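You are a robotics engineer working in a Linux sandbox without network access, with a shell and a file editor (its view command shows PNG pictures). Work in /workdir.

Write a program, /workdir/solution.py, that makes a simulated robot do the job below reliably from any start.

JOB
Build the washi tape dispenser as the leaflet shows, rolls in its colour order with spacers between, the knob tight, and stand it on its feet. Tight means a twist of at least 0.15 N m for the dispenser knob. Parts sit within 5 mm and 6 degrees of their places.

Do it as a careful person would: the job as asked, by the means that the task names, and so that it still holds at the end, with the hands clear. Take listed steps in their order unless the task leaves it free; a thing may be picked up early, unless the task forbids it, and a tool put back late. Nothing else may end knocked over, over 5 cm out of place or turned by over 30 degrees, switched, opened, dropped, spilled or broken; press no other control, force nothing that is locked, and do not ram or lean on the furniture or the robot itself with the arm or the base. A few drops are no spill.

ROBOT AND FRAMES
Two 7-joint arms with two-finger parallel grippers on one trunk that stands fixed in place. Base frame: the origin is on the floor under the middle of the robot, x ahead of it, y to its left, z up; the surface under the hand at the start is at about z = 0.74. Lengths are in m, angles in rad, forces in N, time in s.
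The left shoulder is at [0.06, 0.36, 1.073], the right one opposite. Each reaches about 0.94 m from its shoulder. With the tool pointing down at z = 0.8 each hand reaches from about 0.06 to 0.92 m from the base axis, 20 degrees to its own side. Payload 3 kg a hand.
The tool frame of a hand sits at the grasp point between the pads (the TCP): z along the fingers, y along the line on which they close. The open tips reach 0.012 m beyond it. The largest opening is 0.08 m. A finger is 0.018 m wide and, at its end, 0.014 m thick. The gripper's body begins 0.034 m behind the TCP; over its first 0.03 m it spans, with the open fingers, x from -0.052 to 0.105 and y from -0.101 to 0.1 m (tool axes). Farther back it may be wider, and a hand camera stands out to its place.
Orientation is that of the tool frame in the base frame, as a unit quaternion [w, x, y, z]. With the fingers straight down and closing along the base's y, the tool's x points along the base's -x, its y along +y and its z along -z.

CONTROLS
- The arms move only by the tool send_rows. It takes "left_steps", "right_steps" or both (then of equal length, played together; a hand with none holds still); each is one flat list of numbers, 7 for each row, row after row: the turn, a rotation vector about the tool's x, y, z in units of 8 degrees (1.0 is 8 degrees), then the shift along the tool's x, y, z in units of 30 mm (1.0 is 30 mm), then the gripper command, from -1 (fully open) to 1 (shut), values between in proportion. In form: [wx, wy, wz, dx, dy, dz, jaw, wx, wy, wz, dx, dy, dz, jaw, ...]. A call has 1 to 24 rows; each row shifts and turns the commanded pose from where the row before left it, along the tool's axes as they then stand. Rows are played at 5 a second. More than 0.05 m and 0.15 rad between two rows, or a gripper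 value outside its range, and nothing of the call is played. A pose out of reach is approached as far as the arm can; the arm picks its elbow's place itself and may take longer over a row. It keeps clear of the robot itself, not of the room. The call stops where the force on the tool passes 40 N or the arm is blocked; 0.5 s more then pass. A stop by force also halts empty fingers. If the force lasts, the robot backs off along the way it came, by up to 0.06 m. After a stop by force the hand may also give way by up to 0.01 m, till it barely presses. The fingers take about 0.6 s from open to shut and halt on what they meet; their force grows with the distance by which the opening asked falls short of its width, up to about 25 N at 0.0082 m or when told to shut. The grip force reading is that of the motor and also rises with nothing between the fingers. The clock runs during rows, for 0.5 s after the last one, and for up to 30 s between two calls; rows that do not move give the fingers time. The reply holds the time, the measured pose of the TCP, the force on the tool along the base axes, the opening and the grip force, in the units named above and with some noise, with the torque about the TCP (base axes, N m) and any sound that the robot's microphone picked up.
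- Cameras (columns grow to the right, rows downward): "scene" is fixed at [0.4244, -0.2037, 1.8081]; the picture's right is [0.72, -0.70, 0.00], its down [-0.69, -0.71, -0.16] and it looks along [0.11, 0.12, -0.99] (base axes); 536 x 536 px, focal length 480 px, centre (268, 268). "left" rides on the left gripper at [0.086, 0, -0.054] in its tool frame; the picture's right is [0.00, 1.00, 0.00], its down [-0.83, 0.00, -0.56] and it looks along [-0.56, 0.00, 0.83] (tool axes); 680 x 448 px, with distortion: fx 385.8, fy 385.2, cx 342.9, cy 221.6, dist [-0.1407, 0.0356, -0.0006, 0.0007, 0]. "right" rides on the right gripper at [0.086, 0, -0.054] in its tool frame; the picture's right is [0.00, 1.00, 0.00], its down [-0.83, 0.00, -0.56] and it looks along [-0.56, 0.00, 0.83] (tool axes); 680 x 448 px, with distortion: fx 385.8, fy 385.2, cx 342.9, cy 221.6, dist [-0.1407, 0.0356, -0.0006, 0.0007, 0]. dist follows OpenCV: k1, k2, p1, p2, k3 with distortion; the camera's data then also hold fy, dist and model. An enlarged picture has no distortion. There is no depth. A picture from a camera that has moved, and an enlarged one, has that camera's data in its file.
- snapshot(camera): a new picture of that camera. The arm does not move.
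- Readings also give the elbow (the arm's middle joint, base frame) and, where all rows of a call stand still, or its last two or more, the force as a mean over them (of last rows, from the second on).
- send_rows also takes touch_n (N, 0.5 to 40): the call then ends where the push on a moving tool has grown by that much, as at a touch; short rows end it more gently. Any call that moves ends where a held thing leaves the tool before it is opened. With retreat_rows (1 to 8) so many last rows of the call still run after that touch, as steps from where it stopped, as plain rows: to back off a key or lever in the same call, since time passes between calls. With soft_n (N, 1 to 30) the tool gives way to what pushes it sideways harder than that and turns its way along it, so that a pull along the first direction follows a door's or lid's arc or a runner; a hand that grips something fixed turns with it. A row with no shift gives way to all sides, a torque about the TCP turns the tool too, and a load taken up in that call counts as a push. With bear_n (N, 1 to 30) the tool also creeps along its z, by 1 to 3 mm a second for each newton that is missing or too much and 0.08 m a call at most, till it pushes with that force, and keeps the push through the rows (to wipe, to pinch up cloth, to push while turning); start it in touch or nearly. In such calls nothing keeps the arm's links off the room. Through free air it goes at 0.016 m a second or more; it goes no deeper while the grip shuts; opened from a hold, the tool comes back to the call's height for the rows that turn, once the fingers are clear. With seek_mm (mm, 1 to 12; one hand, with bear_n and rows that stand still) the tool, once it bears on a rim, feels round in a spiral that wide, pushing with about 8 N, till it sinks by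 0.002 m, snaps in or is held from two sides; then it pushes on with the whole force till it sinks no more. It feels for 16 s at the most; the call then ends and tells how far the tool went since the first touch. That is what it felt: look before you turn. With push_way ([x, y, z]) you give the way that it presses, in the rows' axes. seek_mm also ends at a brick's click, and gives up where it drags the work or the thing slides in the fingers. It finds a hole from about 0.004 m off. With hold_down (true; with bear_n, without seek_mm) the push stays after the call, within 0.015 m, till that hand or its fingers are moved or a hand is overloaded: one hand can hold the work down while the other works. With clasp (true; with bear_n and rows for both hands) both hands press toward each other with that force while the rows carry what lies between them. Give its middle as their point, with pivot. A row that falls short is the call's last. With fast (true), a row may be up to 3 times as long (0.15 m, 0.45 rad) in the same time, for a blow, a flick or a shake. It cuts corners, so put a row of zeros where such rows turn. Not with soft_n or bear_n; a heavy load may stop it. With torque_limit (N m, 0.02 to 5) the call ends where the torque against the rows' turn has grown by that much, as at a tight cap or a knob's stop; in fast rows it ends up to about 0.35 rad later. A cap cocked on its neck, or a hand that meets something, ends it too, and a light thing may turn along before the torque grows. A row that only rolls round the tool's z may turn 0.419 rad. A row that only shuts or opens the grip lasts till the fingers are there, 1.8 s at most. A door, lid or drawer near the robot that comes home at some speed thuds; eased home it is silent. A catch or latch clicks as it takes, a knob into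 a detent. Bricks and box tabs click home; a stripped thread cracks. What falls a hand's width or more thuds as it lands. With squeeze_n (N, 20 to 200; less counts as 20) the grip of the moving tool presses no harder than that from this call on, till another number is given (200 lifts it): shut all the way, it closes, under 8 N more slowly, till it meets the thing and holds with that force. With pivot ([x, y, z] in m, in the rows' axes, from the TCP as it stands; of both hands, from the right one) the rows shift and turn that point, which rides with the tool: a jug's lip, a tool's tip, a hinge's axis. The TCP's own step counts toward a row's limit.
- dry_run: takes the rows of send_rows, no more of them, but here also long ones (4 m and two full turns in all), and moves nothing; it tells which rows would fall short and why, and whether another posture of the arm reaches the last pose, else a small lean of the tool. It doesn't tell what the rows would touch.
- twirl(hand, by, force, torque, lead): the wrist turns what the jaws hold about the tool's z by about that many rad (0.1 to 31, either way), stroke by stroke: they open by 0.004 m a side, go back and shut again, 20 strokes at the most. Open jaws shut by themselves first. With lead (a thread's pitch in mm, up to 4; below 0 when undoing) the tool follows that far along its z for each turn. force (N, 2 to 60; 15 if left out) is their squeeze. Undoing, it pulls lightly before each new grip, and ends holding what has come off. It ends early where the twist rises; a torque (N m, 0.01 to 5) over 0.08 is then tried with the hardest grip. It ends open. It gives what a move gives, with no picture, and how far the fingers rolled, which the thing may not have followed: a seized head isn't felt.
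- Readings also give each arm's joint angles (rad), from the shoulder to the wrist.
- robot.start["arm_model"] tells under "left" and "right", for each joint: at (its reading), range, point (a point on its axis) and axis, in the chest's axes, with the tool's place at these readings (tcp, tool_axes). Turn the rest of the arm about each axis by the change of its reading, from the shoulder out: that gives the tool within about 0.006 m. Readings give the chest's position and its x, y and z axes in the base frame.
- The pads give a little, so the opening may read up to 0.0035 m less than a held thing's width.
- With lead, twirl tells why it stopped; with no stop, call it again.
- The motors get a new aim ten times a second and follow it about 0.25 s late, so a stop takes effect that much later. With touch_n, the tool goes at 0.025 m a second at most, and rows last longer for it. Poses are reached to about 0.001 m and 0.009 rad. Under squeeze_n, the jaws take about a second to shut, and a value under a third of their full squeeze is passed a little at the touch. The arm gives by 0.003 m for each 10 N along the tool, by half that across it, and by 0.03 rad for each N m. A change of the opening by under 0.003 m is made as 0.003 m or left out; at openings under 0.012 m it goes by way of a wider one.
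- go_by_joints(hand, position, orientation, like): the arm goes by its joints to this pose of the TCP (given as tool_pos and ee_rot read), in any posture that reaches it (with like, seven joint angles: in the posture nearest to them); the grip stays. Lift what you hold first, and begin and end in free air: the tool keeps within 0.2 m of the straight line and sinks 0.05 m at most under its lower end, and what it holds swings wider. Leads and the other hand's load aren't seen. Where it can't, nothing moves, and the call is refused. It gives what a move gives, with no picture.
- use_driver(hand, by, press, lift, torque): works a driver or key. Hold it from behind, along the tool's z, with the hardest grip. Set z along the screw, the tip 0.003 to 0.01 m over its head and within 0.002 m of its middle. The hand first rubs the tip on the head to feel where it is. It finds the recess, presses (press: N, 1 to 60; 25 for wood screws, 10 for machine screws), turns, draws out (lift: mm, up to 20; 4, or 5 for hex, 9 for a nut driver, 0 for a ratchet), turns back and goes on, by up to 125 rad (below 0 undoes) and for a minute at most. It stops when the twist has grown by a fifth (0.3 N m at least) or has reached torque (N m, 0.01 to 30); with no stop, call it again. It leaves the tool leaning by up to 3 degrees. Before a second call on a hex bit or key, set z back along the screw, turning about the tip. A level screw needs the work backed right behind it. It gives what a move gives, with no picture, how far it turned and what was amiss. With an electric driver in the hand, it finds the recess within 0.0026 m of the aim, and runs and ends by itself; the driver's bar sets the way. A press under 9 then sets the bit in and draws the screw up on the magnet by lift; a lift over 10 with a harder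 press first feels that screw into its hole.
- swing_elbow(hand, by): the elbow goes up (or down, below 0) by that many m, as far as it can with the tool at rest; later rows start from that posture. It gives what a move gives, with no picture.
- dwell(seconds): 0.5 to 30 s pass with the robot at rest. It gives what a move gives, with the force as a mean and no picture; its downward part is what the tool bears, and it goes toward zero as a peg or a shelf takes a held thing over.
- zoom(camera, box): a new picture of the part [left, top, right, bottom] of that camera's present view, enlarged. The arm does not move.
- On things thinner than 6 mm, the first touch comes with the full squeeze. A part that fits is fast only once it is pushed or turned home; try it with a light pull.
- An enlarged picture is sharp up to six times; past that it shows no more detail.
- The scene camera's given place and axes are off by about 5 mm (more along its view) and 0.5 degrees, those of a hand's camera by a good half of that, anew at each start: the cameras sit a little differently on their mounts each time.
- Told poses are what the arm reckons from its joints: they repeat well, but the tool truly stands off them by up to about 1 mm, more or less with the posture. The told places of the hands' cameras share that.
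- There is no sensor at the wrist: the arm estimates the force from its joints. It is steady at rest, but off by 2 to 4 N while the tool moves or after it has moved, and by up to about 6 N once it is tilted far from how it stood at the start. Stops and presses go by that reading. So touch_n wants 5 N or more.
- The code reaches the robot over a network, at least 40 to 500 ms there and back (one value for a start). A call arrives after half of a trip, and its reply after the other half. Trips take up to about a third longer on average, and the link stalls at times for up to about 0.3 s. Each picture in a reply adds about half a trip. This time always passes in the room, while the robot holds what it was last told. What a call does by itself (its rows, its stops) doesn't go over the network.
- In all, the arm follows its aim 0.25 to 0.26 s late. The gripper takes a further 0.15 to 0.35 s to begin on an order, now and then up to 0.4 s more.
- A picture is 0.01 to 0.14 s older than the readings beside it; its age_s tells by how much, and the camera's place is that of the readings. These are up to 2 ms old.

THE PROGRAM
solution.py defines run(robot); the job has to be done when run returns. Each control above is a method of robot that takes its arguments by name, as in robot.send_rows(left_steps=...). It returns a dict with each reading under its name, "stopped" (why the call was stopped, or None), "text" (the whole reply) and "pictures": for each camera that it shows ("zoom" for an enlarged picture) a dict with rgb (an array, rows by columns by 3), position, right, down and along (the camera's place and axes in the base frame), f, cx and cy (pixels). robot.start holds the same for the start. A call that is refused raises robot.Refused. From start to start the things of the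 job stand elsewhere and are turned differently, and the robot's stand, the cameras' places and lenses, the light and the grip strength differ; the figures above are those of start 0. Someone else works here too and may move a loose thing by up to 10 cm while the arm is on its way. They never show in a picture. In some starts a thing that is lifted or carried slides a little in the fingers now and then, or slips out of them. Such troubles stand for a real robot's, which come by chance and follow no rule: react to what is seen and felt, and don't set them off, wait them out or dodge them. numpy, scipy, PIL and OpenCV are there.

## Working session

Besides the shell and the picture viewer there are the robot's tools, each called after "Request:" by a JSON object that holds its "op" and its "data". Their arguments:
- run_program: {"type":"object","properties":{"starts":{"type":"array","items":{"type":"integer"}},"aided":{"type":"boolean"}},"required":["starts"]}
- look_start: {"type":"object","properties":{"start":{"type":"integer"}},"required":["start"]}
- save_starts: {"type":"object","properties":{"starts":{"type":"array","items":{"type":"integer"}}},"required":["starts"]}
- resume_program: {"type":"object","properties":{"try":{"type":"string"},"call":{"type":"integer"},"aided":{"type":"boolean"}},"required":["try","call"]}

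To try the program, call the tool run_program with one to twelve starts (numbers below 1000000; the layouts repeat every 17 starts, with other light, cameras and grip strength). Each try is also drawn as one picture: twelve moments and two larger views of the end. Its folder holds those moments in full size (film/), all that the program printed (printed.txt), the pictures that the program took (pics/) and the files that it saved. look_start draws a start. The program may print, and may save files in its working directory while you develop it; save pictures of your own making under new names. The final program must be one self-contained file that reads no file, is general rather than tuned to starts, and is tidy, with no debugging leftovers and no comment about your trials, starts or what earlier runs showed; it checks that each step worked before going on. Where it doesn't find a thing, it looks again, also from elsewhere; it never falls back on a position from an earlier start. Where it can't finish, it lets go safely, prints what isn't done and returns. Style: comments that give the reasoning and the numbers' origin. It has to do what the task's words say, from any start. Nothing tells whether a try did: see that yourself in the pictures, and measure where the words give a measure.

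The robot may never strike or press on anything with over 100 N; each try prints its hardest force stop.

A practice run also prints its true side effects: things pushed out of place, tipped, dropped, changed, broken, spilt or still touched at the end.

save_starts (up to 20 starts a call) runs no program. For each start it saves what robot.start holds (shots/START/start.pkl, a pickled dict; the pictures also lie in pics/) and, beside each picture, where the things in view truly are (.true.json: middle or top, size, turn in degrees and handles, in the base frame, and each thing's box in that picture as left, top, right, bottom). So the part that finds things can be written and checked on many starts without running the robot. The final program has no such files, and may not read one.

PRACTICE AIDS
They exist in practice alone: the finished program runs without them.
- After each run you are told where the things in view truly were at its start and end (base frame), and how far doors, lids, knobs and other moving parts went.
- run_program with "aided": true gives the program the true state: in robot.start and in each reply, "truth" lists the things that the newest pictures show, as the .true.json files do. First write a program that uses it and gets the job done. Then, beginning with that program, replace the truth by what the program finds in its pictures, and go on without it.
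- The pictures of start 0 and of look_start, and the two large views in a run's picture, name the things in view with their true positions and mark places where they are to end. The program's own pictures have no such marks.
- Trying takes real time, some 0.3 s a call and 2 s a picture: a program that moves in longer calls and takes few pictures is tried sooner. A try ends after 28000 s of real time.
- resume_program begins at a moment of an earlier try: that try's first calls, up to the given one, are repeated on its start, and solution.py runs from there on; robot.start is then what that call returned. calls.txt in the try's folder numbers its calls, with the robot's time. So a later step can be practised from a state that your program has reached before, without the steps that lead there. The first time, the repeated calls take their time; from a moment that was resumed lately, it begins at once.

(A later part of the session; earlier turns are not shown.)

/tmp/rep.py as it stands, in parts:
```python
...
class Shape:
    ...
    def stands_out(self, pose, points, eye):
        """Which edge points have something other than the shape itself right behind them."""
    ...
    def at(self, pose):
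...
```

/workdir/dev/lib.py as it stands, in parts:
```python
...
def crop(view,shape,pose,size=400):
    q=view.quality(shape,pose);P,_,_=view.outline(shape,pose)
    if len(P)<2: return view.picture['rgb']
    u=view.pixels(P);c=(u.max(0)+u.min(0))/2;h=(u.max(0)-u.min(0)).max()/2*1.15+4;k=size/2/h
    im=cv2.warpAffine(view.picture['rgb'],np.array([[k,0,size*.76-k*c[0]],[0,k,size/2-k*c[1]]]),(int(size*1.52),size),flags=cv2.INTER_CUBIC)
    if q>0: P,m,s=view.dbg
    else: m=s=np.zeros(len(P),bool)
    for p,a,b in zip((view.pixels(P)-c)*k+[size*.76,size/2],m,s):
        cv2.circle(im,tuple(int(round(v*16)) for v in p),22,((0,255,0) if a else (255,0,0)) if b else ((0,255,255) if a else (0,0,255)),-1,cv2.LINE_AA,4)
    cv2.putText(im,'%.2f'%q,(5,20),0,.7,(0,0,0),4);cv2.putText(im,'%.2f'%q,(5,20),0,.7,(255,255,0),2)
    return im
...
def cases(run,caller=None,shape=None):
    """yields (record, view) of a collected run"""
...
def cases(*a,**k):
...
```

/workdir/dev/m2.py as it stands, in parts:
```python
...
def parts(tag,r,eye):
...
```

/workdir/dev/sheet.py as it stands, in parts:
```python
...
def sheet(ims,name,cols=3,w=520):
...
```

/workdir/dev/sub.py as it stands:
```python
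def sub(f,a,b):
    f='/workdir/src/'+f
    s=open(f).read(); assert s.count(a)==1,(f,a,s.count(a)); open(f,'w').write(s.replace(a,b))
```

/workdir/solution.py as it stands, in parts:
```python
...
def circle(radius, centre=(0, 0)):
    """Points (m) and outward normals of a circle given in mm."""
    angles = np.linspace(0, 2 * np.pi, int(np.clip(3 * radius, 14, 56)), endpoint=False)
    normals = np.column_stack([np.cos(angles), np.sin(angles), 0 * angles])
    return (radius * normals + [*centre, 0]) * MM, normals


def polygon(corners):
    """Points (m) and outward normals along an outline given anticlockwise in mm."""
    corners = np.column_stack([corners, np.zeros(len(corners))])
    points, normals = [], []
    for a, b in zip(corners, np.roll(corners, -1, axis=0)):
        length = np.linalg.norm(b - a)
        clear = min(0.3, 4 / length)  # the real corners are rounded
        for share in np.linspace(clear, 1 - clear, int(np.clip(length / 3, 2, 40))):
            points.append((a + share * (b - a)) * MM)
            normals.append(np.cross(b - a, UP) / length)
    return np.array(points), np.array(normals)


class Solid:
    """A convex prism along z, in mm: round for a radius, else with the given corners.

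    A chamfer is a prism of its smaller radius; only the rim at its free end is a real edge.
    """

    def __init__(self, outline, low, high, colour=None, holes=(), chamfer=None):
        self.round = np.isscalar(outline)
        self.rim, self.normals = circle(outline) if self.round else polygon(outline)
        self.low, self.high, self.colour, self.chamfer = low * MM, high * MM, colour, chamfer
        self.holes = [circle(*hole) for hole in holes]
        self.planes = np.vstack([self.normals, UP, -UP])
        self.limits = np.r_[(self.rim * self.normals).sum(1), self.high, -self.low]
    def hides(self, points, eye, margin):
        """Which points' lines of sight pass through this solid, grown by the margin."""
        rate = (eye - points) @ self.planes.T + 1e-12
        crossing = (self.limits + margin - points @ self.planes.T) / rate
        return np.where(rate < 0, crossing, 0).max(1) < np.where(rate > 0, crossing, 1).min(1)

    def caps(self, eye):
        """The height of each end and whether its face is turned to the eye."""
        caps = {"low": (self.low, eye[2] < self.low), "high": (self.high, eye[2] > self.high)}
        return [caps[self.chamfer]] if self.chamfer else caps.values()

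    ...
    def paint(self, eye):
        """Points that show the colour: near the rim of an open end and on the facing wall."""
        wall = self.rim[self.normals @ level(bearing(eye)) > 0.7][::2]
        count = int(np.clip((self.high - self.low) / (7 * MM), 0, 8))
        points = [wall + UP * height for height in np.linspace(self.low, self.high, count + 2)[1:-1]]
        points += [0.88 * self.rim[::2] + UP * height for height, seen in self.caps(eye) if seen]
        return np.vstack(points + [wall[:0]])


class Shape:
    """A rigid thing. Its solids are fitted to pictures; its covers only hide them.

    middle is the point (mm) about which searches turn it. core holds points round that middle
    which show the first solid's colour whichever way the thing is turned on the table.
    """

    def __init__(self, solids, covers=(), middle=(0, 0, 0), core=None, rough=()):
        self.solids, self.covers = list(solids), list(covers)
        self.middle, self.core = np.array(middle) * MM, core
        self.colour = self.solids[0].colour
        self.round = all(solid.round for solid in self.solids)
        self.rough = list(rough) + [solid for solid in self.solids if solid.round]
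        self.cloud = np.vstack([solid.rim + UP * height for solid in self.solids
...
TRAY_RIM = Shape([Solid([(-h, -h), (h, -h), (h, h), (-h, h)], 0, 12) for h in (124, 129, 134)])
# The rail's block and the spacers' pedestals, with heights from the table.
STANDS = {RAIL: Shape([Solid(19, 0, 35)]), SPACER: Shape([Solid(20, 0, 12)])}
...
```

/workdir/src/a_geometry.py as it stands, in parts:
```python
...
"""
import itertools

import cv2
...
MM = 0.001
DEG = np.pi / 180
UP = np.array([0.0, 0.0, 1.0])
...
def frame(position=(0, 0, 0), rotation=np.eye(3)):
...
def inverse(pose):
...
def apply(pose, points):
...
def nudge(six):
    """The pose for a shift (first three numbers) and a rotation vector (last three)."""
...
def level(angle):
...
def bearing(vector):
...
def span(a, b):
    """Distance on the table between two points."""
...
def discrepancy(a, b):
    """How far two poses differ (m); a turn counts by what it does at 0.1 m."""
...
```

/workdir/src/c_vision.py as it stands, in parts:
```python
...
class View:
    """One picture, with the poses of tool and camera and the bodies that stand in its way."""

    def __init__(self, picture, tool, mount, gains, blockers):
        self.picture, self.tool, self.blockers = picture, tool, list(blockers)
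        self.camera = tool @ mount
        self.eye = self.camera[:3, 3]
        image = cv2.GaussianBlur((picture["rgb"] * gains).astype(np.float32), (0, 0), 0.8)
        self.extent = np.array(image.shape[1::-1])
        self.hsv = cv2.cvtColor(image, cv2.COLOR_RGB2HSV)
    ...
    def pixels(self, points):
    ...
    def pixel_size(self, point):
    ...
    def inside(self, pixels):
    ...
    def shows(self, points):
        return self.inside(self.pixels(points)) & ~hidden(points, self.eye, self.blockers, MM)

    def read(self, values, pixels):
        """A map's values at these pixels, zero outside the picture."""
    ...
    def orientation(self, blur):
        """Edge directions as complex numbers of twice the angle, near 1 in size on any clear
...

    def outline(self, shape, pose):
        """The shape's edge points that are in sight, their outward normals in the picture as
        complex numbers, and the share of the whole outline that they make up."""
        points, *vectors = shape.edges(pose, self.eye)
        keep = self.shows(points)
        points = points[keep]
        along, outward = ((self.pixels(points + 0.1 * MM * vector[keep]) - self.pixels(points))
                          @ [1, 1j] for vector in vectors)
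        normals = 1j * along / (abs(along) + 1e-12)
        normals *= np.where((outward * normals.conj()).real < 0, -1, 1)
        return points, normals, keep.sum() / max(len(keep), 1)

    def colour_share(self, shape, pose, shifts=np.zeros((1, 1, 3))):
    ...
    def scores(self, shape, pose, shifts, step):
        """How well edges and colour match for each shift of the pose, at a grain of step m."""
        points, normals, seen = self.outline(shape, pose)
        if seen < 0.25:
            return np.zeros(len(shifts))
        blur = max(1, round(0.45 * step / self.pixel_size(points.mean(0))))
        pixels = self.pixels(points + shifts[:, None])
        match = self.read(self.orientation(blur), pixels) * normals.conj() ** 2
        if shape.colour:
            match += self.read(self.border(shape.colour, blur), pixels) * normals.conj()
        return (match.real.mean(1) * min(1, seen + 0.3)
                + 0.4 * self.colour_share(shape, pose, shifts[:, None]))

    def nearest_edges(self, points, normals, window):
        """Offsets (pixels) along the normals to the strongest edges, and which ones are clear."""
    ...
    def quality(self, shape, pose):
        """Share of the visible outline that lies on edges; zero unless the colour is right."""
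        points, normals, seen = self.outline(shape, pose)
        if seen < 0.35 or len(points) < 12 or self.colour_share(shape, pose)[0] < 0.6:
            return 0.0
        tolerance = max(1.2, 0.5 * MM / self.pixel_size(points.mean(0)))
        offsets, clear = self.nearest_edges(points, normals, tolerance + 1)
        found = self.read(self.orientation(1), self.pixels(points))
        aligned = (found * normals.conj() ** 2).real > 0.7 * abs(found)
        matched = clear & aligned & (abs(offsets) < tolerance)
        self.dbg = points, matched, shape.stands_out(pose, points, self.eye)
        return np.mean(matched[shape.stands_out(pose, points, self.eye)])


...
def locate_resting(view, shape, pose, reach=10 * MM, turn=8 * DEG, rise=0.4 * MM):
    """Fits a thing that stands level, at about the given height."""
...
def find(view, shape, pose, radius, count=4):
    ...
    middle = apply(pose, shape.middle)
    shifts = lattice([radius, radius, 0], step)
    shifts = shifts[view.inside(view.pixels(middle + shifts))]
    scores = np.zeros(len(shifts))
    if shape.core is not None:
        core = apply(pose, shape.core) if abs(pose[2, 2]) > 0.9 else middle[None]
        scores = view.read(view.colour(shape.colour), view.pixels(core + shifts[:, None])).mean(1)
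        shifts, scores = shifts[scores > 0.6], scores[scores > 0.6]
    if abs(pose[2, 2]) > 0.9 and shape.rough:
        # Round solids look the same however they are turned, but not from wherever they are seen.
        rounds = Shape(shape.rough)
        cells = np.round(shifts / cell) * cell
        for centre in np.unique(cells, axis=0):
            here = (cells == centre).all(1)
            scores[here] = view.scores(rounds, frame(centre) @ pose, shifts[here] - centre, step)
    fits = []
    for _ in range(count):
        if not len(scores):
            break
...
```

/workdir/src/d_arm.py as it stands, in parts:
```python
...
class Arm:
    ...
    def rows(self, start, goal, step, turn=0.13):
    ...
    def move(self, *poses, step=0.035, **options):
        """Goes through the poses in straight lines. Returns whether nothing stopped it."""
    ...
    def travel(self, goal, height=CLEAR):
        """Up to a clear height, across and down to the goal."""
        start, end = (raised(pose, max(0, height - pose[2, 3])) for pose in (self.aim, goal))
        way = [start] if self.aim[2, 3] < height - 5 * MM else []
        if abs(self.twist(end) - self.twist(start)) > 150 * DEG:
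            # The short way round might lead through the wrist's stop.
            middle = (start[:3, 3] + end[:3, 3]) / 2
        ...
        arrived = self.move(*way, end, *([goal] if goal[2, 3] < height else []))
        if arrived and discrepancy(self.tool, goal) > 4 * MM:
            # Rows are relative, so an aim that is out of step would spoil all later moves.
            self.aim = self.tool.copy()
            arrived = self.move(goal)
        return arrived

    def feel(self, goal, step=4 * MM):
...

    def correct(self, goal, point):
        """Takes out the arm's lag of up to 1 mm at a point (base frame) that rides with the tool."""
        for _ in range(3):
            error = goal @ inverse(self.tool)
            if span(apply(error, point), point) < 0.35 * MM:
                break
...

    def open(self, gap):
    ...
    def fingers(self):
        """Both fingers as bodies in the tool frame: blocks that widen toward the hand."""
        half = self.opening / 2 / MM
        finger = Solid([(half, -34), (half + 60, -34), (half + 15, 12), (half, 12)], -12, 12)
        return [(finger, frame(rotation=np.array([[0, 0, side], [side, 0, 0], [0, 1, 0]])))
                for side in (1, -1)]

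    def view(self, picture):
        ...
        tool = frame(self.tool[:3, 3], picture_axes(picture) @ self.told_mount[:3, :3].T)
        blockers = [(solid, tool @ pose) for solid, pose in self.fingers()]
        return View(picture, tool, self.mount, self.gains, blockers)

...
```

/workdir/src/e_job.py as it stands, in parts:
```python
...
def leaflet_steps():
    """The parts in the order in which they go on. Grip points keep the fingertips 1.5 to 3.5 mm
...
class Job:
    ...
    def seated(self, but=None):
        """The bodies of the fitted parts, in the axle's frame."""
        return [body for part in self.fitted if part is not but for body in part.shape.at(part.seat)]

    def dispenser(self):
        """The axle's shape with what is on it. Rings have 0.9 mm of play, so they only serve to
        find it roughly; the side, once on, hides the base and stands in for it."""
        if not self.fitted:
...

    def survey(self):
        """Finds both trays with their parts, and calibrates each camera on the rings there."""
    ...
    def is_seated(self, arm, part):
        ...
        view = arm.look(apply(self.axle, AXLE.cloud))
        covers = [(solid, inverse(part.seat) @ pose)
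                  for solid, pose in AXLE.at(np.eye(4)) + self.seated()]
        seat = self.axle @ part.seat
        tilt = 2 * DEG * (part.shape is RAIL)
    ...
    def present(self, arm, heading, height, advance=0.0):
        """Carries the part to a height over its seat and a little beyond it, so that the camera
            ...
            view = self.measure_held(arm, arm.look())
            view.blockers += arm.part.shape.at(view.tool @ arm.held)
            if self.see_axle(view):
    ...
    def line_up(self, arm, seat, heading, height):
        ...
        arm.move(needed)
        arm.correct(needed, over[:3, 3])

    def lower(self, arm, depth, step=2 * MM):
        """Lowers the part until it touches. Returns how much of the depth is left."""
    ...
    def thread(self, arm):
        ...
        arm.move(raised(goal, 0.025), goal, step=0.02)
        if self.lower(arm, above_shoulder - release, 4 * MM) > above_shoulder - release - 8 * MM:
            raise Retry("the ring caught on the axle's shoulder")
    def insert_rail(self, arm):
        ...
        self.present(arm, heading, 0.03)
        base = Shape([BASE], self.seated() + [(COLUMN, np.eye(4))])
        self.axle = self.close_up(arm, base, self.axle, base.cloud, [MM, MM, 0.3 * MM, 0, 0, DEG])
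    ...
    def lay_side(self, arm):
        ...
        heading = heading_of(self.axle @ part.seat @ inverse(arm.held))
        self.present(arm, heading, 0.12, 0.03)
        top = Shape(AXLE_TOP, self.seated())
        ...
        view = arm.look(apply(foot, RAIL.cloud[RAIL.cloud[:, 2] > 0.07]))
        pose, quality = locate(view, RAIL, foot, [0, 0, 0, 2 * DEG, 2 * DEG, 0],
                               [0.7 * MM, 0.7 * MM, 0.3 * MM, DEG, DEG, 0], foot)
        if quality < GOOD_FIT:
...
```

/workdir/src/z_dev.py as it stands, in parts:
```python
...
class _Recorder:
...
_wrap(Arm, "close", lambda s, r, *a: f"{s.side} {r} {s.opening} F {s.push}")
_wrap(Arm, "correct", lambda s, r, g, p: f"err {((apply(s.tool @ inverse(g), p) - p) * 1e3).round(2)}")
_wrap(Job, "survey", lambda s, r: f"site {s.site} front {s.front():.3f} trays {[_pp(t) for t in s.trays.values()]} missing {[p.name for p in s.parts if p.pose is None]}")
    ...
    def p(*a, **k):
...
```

```bash
cd /workdir && cp -r src /tmp/src_012 && cat > src/b_shapes.py <<'EOF'
# ------------------------------------------------------------------------------------ shapes

def circle(radius, centre=(0, 0)):
    """Points (m) and outward normals of a circle given in mm."""
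    angles = np.linspace(0, 2 * np.pi, int(np.clip(3 * radius, 14, 56)), endpoint=False)
    normals = np.column_stack([np.cos(angles), np.sin(angles), 0 * angles])
    return (radius * normals + [*centre, 0]) * MM, normals


def polygon(corners):
    """Points (m) and outward normals along an outline given anticlockwise in mm."""
    corners = np.column_stack([corners, np.zeros(len(corners))])
    points, normals = [], []
    for a, b in zip(corners, np.roll(corners, -1, axis=0)):
        length = np.linalg.norm(b - a)
        clear = min(0.3, 4 / length)  # the real corners are rounded
        for share in np.linspace(clear, 1 - clear, int(np.clip(length / 3, 2, 40))):
            points.append((a + share * (b - a)) * MM)
            normals.append(np.cross(b - a, UP) / length)
    return np.array(points), np.array(normals)


class Solid:
    """A convex prism along z, in mm: round for a radius, else with the given corners.

    A chamfer is a prism of its smaller radius; only the rim at its free end is a real edge.
    """

    def __init__(self, outline, low, high, colour=None, holes=(), chamfer=None):
        self.radius = outline * MM if np.isscalar(outline) else None
        self.centre = np.zeros(3)
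        self.rim, self.normals = circle(outline) if self.radius else polygon(outline)
        self.low, self.high, self.colour, self.chamfer = low * MM, high * MM, colour, chamfer
        self.holes = [circle(*hole) for hole in holes]
        sides = np.unique(self.normals.round(6), axis=0, return_index=True)[1]
        self.planes = np.vstack([self.normals[sides], UP, -UP])
        self.limits = np.r_[(self.rim * self.normals).sum(1)[sides], self.high, -self.low]

    def shifted(self, offset):
        other, flat = copy.copy(self), offset * [1, 1, 0]
        other.centre, other.rim = self.centre + flat, self.rim + flat
        other.low, other.high = self.low + offset[2], self.high + offset[2]
        other.holes = [(points + flat, normals) for points, normals in self.holes]
        other.limits = self.limits + self.planes @ offset
        return other

    def hides(self, points, eye, margin):
        """Which points' lines of sight pass through this solid, grown by the margin."""
        rate = (eye - points) @ self.planes.T + 1e-12
        crossing = (self.limits + margin - points @ self.planes.T) / rate
        return np.where(rate < 0, crossing, 0).max(1) < np.where(rate > 0, crossing, 1).min(1)

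    def caps(self, eye):
        """The height of each end and whether its face is turned to the eye."""
        caps = {"low": (self.low, eye[2] < self.low), "high": (self.high, eye[2] > self.high)}
        return [caps[self.chamfer]] if self.chamfer else caps.values()

    def edges(self, eye, creases):
        """Yields the edges that the eye sees: points, directions and the way out of the solid.
        A crease, between an end and a wall that are both in sight, shows only in some light."""
        across = ((eye - self.rim) * self.normals).sum(1)
        # The wall has to look 8 mrad (3 pixels) high, or its two edges run together.
        distinct = (self.high - self.low) * across > 0.008 * (eye - UP * self.high) @ eye
        for height, open_to_view in self.caps(eye):
            keep = ((across > 0) != open_to_view) | ((across > 0) & bool(self.chamfer))
            keep |= distinct & open_to_view & creases
            yield self.rim[keep] + UP * height, np.cross(UP, self.normals[keep]), self.normals[keep]
            if open_to_view:
                for points, normals in self.holes:
                    yield points + UP * height, np.cross(UP, normals), -normals
        if self.radius and not self.chamfer:
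            count = int(np.clip((self.high - self.low) / (2 * MM), 1, 40))
            axis = self.centre + UP * np.linspace(self.low, self.high, count + 2)[1:-1, None]
            opening = np.arccos(self.radius / max(span(eye, self.centre), self.radius))
            for side in (-opening, opening):
                outward = np.tile(level(bearing(eye - self.centre) + side), (count, 1))
                yield axis + self.radius * outward, np.tile(UP, (count, 1)), outward

    def paint(self, eye):
        """Points that show the colour: near the rim of an open end and on the facing wall."""
        wall = self.rim[self.normals @ level(bearing(eye - self.centre)) > 0.7][::2]
        face = 0.88 * self.rim[::2] + 0.12 * self.centre
        count = int(np.clip((self.high - self.low) / (7 * MM), 0, 8))
        points = [wall + UP * z for z in np.linspace(self.low, self.high, count + 2)[1:-1]]
        points += [face + UP * z for z, open_to_view in self.caps(eye) if open_to_view]
        return np.vstack(points + [wall[:0]])


class Shape:
    """A rigid thing. Its solids are fitted to pictures; its covers only hide them.

    middle is the point (mm) about which searches turn it. core holds points round that middle
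    which show its colour whichever way the thing is turned on the table.
    """

    def __init__(self, solids, covers=(), middle=(0, 0, 0), core=None):
        self.solids, self.covers = list(solids), list(covers)
        self.middle, self.core = np.array(middle) * MM, core
        colours = {solid.colour for solid in self.solids} - {None}
        self.colour = colours.pop() if len(colours) == 1 else None
        self.coaxial = [solid for solid in self.solids if solid.radius and not solid.centre.any()]
        self.round = self.coaxial == self.solids
        self.cloud = np.vstack([solid.rim + UP * height for solid in self.solids
                                for height in np.linspace(solid.low, solid.high, 4)])
        self.size = np.linalg.norm(self.cloud - self.middle, axis=1).max()

    def unhidden(self, points, eye):
        return ~(hidden(points, eye, self.solids, -0.4 * MM) | hidden(points, eye, self.covers, MM))

    def edges(self, pose, eye, sure):
        """The edges in sight; if sure, only those that part one colour from another."""
        eye, pieces = apply(inverse(pose), eye), []
        for solid in self.solids:
            alike = [other for other in self.solids
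                     if sure and other is not solid and other.colour == solid.colour]
            for piece in solid.edges(eye, creases=not sure):
                backed = hidden(piece[0], 2 * piece[0] - eye, alike, -0.4 * MM)
                pieces.append([part[~backed] for part in piece])
        points, *vectors = (np.vstack(part) for part in zip(*pieces))
        keep = self.unhidden(points, eye)
        return apply(pose, points[keep]), *(vector[keep] @ pose[:3, :3].T for vector in vectors)

    def paint(self, pose, eye):
        """The colours in sight, each with the points that should show it."""
        eye = apply(inverse(pose), eye)
        for colour in {solid.colour for solid in self.solids} - {None}:
            points = np.vstack([s.paint(eye) for s in self.solids if s.colour == colour])
            yield colour, apply(pose, points[self.unhidden(points, eye)])

    def behind(self, covers):
        return Shape(self.solids, self.covers + covers, self.middle / MM, self.core)


def shifted(solids, offset):
    return [solid.shifted(offset) for solid in solids]


def hidden(points, eye, solids, margin):
    """Which points lie behind any of the solids."""
    result = np.zeros(len(points), bool)
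    for solid in solids:
        result |= solid.hides(points, eye, margin)
    return result


def ring_core(radius, height):
    return circle(radius)[0][::4] + UP * height * MM


def rod_core(low, high):
    return np.linspace(low, high, 8)[:, None] * UP * MM


# All sizes are in mm and were measured on the parts in calibrated pictures. A part's frame has
# its origin under its own axis. On both plates x points away from the rail, y away from the foot.
PLATE = [(-57, -30), (32, -30), (28, 6.2), (26.5, 12.2), (23.2, 17.9), (18.2, 22.4),
         (12.2, 25.1), (6.1, 26), (-20, 26), (-57, 2)]
FOOT = 30 * MM  # from the axle to the plates' flat edge
RAIL_HOLE = (-44, -8)
BASE = Solid(PLATE, 0.4, 8.6, "wood", holes=[(5, RAIL_HOLE)])  # 9 thick, with eased edges
COLUMN = Solid(14.45, 9, 114, "wood")
AXLE_TOP = [Solid(12.45, 114, 116, "wood", chamfer="high"),
            Solid(6, 116, 123.4, "wood"), Solid(4.85, 123.4, 124.9, "wood", chamfer="high"),
            Solid(3, 124.9, 134.6), Solid(2, 134.6, 135.8, chamfer="high")]
AXLE_HEIGHT = 136 * MM
AXLE = Shape([COLUMN, BASE, *AXLE_TOP], core=rod_core(25, 105))
# The leaflet's order, from the base plate up.
COLOUR_ORDER = ("pink", "orange", "yellow", "green", "blue", "purple")
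# The two circles on a roll's face are the edges of its white core.
ROLLS = {colour: Shape([Solid(22.05, 0, 15, colour, holes=[(16.65,), (15.2,)])],
                       middle=(0, 0, 7.5), core=ring_core(19, 15)) for colour in COLOUR_ORDER}
SPACER = Shape([Solid(25, 0, 3, "white", holes=[(15.15,)])],
               middle=(0, 0, 1.5), core=ring_core(20, 3))
RAIL = Shape([Solid(6.5, 8, 115, "teal"),
              Solid(4.2, 1.2, 8, "teal"), Solid(3, 0, 1.2, "teal", chamfer="low"),
              Solid(4.2, 115, 121.8, "teal"), Solid(3, 121.8, 123, "teal", chamfer="high")],
             middle=(0, 0, 61.5), core=rod_core(50, 105))
SIDE = Shape([Solid(PLATE, 0.3, 8.8, "wood", holes=[(6.75,), (5, RAIL_HOLE)])],
             middle=(-10, -2, 4.5), core=ring_core(21, 9) + [-10 * MM, -2 * MM, 0])
KNOB = Shape([Solid(14.55, 1.7, 15.5, "pink"), Solid(12.2, 15.5, 18.3, "pink", chamfer="high")],
             middle=(0, 0, 9), core=np.vstack([ring_core(5, 18), ring_core(11, 18)]))
TRAY_HALF, TRAY_FLOOR, PEDESTAL = 135 * MM, 4 * MM, 12 * MM
TRAY = Shape([Solid([(-135, -135), (135, -135), (135, 135), (-135, 135)], 0, 12)])
TRAY_RIM = Shape([Solid([(-h, -h), (h, -h), (h, h), (-h, h)], 0, 12) for h in (124, 129, 134)])
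# The rail's block and the spacers' pedestals, with heights from the table.
STANDS = {RAIL: Shape([Solid(19, 0, 35)]), SPACER: Shape([Solid(20, 0, 12)])}
RAIL_IN_BLOCK = RAIL.behind(shifted(STANDS[RAIL].solids, -8 * MM * UP))

# Hue and its half width in degrees, then the least and greatest saturation, after white balance.
COLOURS = {"pink": (340, 18, 0.25, 1), "orange": (24, 11, 0.5, 1), "yellow": (48, 11, 0.42, 1),
           "green": (135, 27, 0.27, 1), "blue": (213, 17, 0.3, 1), "purple": (272, 24, 0.2, 1),
           "teal": (179, 17, 0.3, 1), "wood": (31, 14, 0.22, 0.72), "white": (0, 180, 0, 0.2)}


EOF
cd dev && python - <<'EOF'
from sub import sub
sub('b_shapes.py','''0.008 * (eye - UP * self.high) @ eye''','''0.008 * np.sum((eye - UP * self.high) ** 2)''')
sub('a_geometry.py','import itertools\n','import copy\nimport itertools\n')
sub('c_vision.py','''    """One picture, with the poses of tool and camera and the bodies that stand in its way."""''','''    """One picture, with the poses of tool and camera. blockers are what stands in its way,
    as pairs of solids and their pose."""''')
sub('c_vision.py','''        return self.inside(self.pixels(points)) & ~hidden(points, self.eye, self.blockers, MM)
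''','''        shown = self.inside(self.pixels(points))
        for solids, pose in self.blockers:
            back = inverse(pose)
            shown &= ~hidden(apply(back, points), apply(back, self.eye), solids, MM)
        return shown
''')
sub('c_vision.py','''    def outline(self, shape, pose):''','''    def outline(self, shape, pose, sure=False):''')
sub('c_vision.py','''shape.edges(pose, self.eye)''','''shape.edges(pose, self.eye, sure)''')
sub('c_vision.py','''        points, normals, seen = self.outline(shape, pose)
        if seen < 0.35 or''','''        points, normals, seen = self.outline(shape, pose, sure=True)
        if seen < 0.35 or''')
sub('c_vision.py','''        matched = clear & aligned & (abs(offsets) < tolerance)
        self.dbg = points, matched, shape.stands_out(pose, points, self.eye)
        return np.mean(matched[shape.stands_out(pose, points, self.eye)])
''','''        matched = clear & aligned & (abs(offsets) < tolerance)
        return matched.mean()
''')
sub('c_vision.py','''    if abs(pose[2, 2]) > 0.9 and shape.rough:''','''    if abs(pose[2, 2]) > 0.9 and shape.coaxial:''')
sub('c_vision.py','''Shape(shape.rough)''','''Shape(shape.coaxial, shape.covers)''')
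sub('d_arm.py','''        """Both fingers as bodies in the tool frame: blocks that widen toward the hand."""''','''        """Both fingers with their poses in the tool frame: blocks that widen toward the hand."""''')
sub('d_arm.py','''        return [(finger, frame(''','''        return [([finger], frame(''')
sub('d_arm.py','''        blockers = [(solid, tool @ pose) for solid, pose in self.fingers()]''','''        blockers = [(solids, tool @ pose) for solids, pose in self.fingers()]''')
sub('d_arm.py','''        if arrived and discrepancy(self.tool, goal) > 4 * MM:
            # Rows are relative, so an aim that is out of step would spoil all later moves.
            self.aim = self.tool.copy()
            arrived = self.move(goal)
        return arrived
''','''        if not arrived:
            return False
        # Rows are relative, so errors in the aim would add up. What the tool is off by in free
        # air is such an error, plus about 0.5 mm of friction in the joints.
        if discrepancy(self.tool, goal) > 4 * MM:
            self.aim = self.tool.copy()
            return self.move(goal)
        self.aim = self.aim @ nudge(self.rows(self.aim, self.tool, 1)[0] / 2)
        return True
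''')
sub('d_arm.py','''    def correct(self, goal, point):''','''    def correct(self, goal, point, tolerance):''')
sub('d_arm.py','''< 0.35 * MM:''','''< tolerance:''')
sub('e_job.py','''        """The bodies of the fitted parts, in the axle's frame."""
        return [body for part in self.fitted if part is not but for body in part.shape.at(part.seat)]
''','''        """The solids of the fitted parts, in the axle's frame."""
        return [solid for part in self.fitted if part.shape is not but
                for solid in shifted(part.shape.solids, part.seat[:3, 3])]
''')
s=open('/workdir/src/e_job.py').read()
a=s.index('''        """The axle's shape with what is on it.''');b=s.index('    def survey(self):')
s=s[:a]+'''        """The axle's shape with what is on it. The spacers hardly show against the cloth."""
        if not self.fitted:
            return AXLE
        spacers = [solid for solid in self.seated() if solid.colour == SPACER.colour]
        return Shape(AXLE.solids + self.seated(but=SPACER), spacers)

'''+s[b:]
s=s.replace('view.blockers += arm.part.shape.at(view.tool @ arm.held)','view.blockers.append((arm.part.shape.solids, view.tool @ arm.held))')
open('/workdir/src/e_job.py','w').write(s)
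sub('e_job.py','''        covers = [(solid, inverse(part.seat) @ pose)
                  for solid, pose in AXLE.at(np.eye(4)) + self.seated()]
''','''        covers = shifted(AXLE.solids + self.seated(), -part.seat[:3, 3])
''')
sub('e_job.py','''self.seated() + [(COLUMN, np.eye(4))])''','''self.seated() + [COLUMN])''')
sub('e_job.py','''        arm.correct(needed, over[:3, 3])''','''        arm.correct(needed, over[:3, 3], 0.35 * MM)''')
sub('e_job.py','''        if self.lower(arm, above_shoulder - release, 4 * MM) > above_shoulder - release - 8 * MM:''','''        arm.correct(goal, goal[:3, 3], 0.8 * MM)
        if self.lower(arm, above_shoulder - release, 4 * MM) > 3 * MM:''')
sub('e_job.py','''self.present(arm, heading, 0.12, 0.03)''','''self.present(arm, heading, 0.135, 0.008)  # the plate hides all that is nearer''')
sub('e_job.py','''[0, 0, 0, 2 * DEG, 2 * DEG, 0],
                               [0.7 * MM, 0.7 * MM, 0.3 * MM, DEG, DEG, 0], foot)''','''[2 * MM, 2 * MM, 0, 0, 0, 0],
                               [MM, MM, 0.3 * MM, 0.3 * DEG, 0.3 * DEG, 0])''')
sub('z_dev.py','''lambda s, r, g, p: f"err''','''lambda s, r, g, p, t: f"err''')
s=open('lib.py').read()
a=s.index('    if q>0: P,m,s=view.dbg');b=s.index("    for p,a,b in zip(")
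s=s[:a]+'''    P,N,_=view.outline(shape,pose);S=view.outline(shape,pose,True)[0]
    tol=max(1.2,.5*MM/view.pixel_size(P.mean(0)));o,cl=view.nearest_edges(P,N,tol+1);f=view.read(view.orientation(1),view.pixels(P))
    m=cl&((f*N.conj()**2).real>.7*abs(f))&(abs(o)<tol);S={tuple(x) for x in S.round(7)};s=np.array([tuple(x) in S for x in P.round(7)])
'''+s[b:]
open('lib.py','w').write(s)
EOF
cat > t3.py <<'EOF'
from lib import *
ims=[]
for run in sys.argv[1:]:
  for r,v in cases(run,'see_axle'):
    job=Job.__new__(Job);parts=leaflet_steps();job.fitted=parts[:r['fitted']];sh=job.dispenser()
    if r['part']: v.blockers.append(([p for p in parts if p.name==r['part']][0].shape.solids,v.tool@r['held']))
    t0=time.time();g=frame([.002,-.003,0])@r['guess'];p,q=locate_resting(v,sh,g,8*MM,25*DEG);t=[t for t in r['truth'] if 'axle' in t['name']][0]
    print(run[-2:],r['n'],r['side'],r['fitted'],'q %.2f (%.2f) c %.2f'%(q,r['q'],v.colour_share(sh,p)[0]),((apply(p,[-.0125,-.002,.068])-t['centre'])*1e3).round(1),'yaw %.1f'%(np.degrees(bearing(p[:3,0]))-t['yaw']-90),'%.1fs'%(time.time()-t0))
    ims.append(crop(v,sh,p,500))
sheet(ims[3:20:2][:9],'t3',3,660)
EOF
python t3.py 012_start2 012_start3; python t1.py | cut -c1-60
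```

```text
t2 32 right 0 q 0.90 (0.89) c 0.99 [ 0.3  0.4 -0.2] yaw -0.1 0.2s
t2 40 right 0 q 0.95 (0.94) c 0.98 [-0.1  0.1 -0.1] yaw -0.0 0.2s
t2 48 left 0 q 0.91 (0.91) c 1.00 [ 0.2 -0.6  0.5] yaw -0.9 0.2s
t2 72 right 1 q 0.82 (0.78) c 0.98 [ 0.4 -0.1  0.1] yaw -0.0 0.2s
t2 94 left 2 q 0.90 (0.89) c 1.00 [0.8 0.2 0.5] yaw -0.2 0.2s
t2 107 right 3 q 0.75 (0.72) c 1.00 [ 0.1 -0.3 -0.1] yaw 0.5 0.3s
t2 120 left 4 q 0.89 (0.92) c 1.00 [0.7 0.2 0.6] yaw -0.5 0.3s
t2 133 right 5 q 0.66 (0.72) c 0.97 [ 0.  -0.4  0. ] yaw 0.2 0.4s
t2 146 left 6 q 0.88 (0.93) c 1.00 [ 0.7 -0.1  0.7] yaw -1.0 0.4s
t2 159 right 7 q 0.61 (0.71) c 0.98 [0.4 0.1 0. ] yaw 0.2 0.4s
t2 172 left 8 q 0.91 (0.91) c 1.00 [ 0.7 -0.1  0.5] yaw -1.1 0.4s
t2 185 right 9 q 0.60 (0.67) c 0.98 [ 0.3 -0.4  0.1] yaw 0.8 0.5s
t2 198 left 10 q 0.79 (0.83) c 1.00 [ 0.7 -0.6  0.7] yaw -1.0 0.5s
t2 210 left 11 q 0.00 (1.00) c 0.74 [ 0.9 -3.5  0. ] yaw 15.5 0.4s
t2 229 right 12 q 0.90 (0.28) c 0.88 [ 1.3 -1.3  0. ] yaw 0.4 0.7s
t2 255 right 12 q 0.88 (0.46) c 0.84 [ 0.6  0.1 -0.4] yaw 0.4 0.7s
t2 270 right 12 q 0.88 (0.57) c 0.85 [ 0.2 -0.1 -0.3] yaw 0.4 0.7s
t2 283 right 12 q 0.86 (0.37) c 0.92 [ 0.1  0.1 -0.2] yaw 0.5 0.7s
t2 299 right 12 q 0.88 (0.53) c 0.92 [ 0.6 -0.3 -0.3] yaw 0.5 0.7s
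t2 323 right 12 q 0.90 (0.34) c 0.94 [ 0.4  0.5 -0.3] yaw 0.4 0.7s
t3 31 left 0 q 0.93 (0.93) c 0.99 [0.7 1.5 0.2] yaw -0.5 0.2s
t3 39 left 0 q 0.93 (0.95) c 0.99 [1.9 0.7 0.3] yaw -1.3 0.2s
t3 46 left 0 q 0.92 (0.92) c 0.99 [1.6 0.6 0.4] yaw -1.3 0.2s
t3 59 right 1 q 0.75 (0.72) c 0.96 [ 0.7 -0.   0.2] yaw 0.4 0.2s
t3 107 right 1 q 0.79 (0.72) c 0.96 [0.3 0.6 0.2] yaw 0.2 0.2s
t3 120 right 1 q 0.82 (0.77) c 0.96 [0.2 0.6 0.4] yaw 1.0 0.2s
t3 133 left 2 q 0.88 (0.88) c 0.99 [2.2 1.  0.3] yaw -1.6 0.2s
t3 146 right 3 q 0.68 (0.70) c 0.99 [0.  0.5 0.3] yaw 0.4 0.3s
t3 170 right 3 q 0.66 (0.72) c 0.99 [1.  0.1 0.3] yaw 0.9 0.3s
t3 205 right 3 q 0.65 (0.70) c 0.99 [0.7 0.5 0.3] yaw 0.4 0.3s
3 46 left pink q 0.80 vs grasp [-0.9  0.1  0.7] [-0.3 -0.3] 
3 59 right spacer q 0.89 vs grasp [-0.1  0.5  0.2] [-0.5 -0.
3 72 right spacer q 0.90 vs grasp [-0.5  0.6 -0.2] [-0.6  0.
3 83 right spacer q 0.87 vs grasp [-0.8  0.5  0.5] [-0.2  0.
3 95 right spacer q 0.89 vs grasp [-0.7  0.5 -0.1] [-0.3  0.
3 107 right spacer q 0.87 vs grasp [-1.7  0.5 -0.8] [-0.4  0
3 120 right spacer q 0.90 vs grasp [-1.7  0.5  0.2] [-0.6 -0
3 133 left orange q 0.80 vs grasp [-1.3  0.1  1.2] [-0.3 -0.
3 146 right spacer q 0.88 vs grasp [-0.3  0.4 -0.1] [-0.6  0
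3 159 right spacer q 0.87 vs grasp [-0.   0.4  0.2] [-0.6 -0
3 170 right spacer q 0.90 vs grasp [-0.5  0.3  0.3] [-0.5 -0
3 183 right spacer q 0.88 vs grasp [-0.1  0.4  0.1] [-0.3 -0
3 194 right spacer q 0.89 vs grasp [-0.3  0.5 -0.2] [-0.1  0
3 205 right spacer q 0.87 vs grasp [-0.5  0.4  0.2] [-0.3  0
2 48 left pink q 0.84 vs grasp [-0.9  0.2  0.8] [-0.6 -0.1] 
2 61 right spacer q 0.89 vs grasp [0.3 0.4 0.1] [-0.5 -0.2] 
2 72 right spacer q 0.90 vs grasp [ 0.1  0.4 -0. ] [-0.4  0.
2 94 left orange q 0.80 vs grasp [-0.9  0.2  2. ] [-0.7  0.2
2 107 right spacer q 0.90 vs grasp [-0.1  0.4  0.4] [-0.4  0
2 120 left yellow q 0.77 vs grasp [-1.   0.2  1. ] [-0.3 -0.
2 133 right spacer q 0.91 vs grasp [-0.4  0.4 -0.1] [-0.4  0
2 146 left green q 0.82 vs grasp [-1.   0.2  0.8] [-0.4  0.1
2 159 right spacer q 0.92 vs grasp [-0.4  0.4  0. ] [-0.4 -0
2 172 left blue q 0.81 vs grasp [-0.8  0.2  1.1] [-0.3 -0.2]
2 185 right spacer q 0.94 vs grasp [-0.5  0.4  0.3] [-0.2 -0
2 198 left purple q 0.82 vs grasp [-1.4  0.2  0.5] [-0.3  0.
2 210 left rail q 0.95 vs grasp [ 0.8  0.4 -0.3] [-0.4 -0.2]
2 213 left rail q 0.90 vs grasp [0.6 0.3 0. ] [-0.2 -0.2] vs
2 229 right side q 0.89 vs grasp [-0.4  0.3  0.6] [ 0.3 -0.2
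2 244 right side q 0.88 vs grasp [-0.5  0.3  0.8] [ 0.3 -0.2
2 255 right side q 0.87 vs grasp [-1.1  0.3  1. ] [ 0.2 -0.3
2 270 right side q 0.89 vs grasp [-0.1  0.3  0.8] [0.2 0. ] 
2 283 right side q 0.84 vs grasp [-0.7  0.3  0.3] [ 0.3 -0. 
2 299 right side q 0.90 vs grasp [-0.5  0.4  0.4] [0.  0.1] 
2 312 right side q 0.85 vs grasp [0.  0.3 0. ] [ 0.2 -0. ] v
2 323 right side q 0.93 vs grasp [-0.1  0.3  0.4] [ 0.1 -0.1
```

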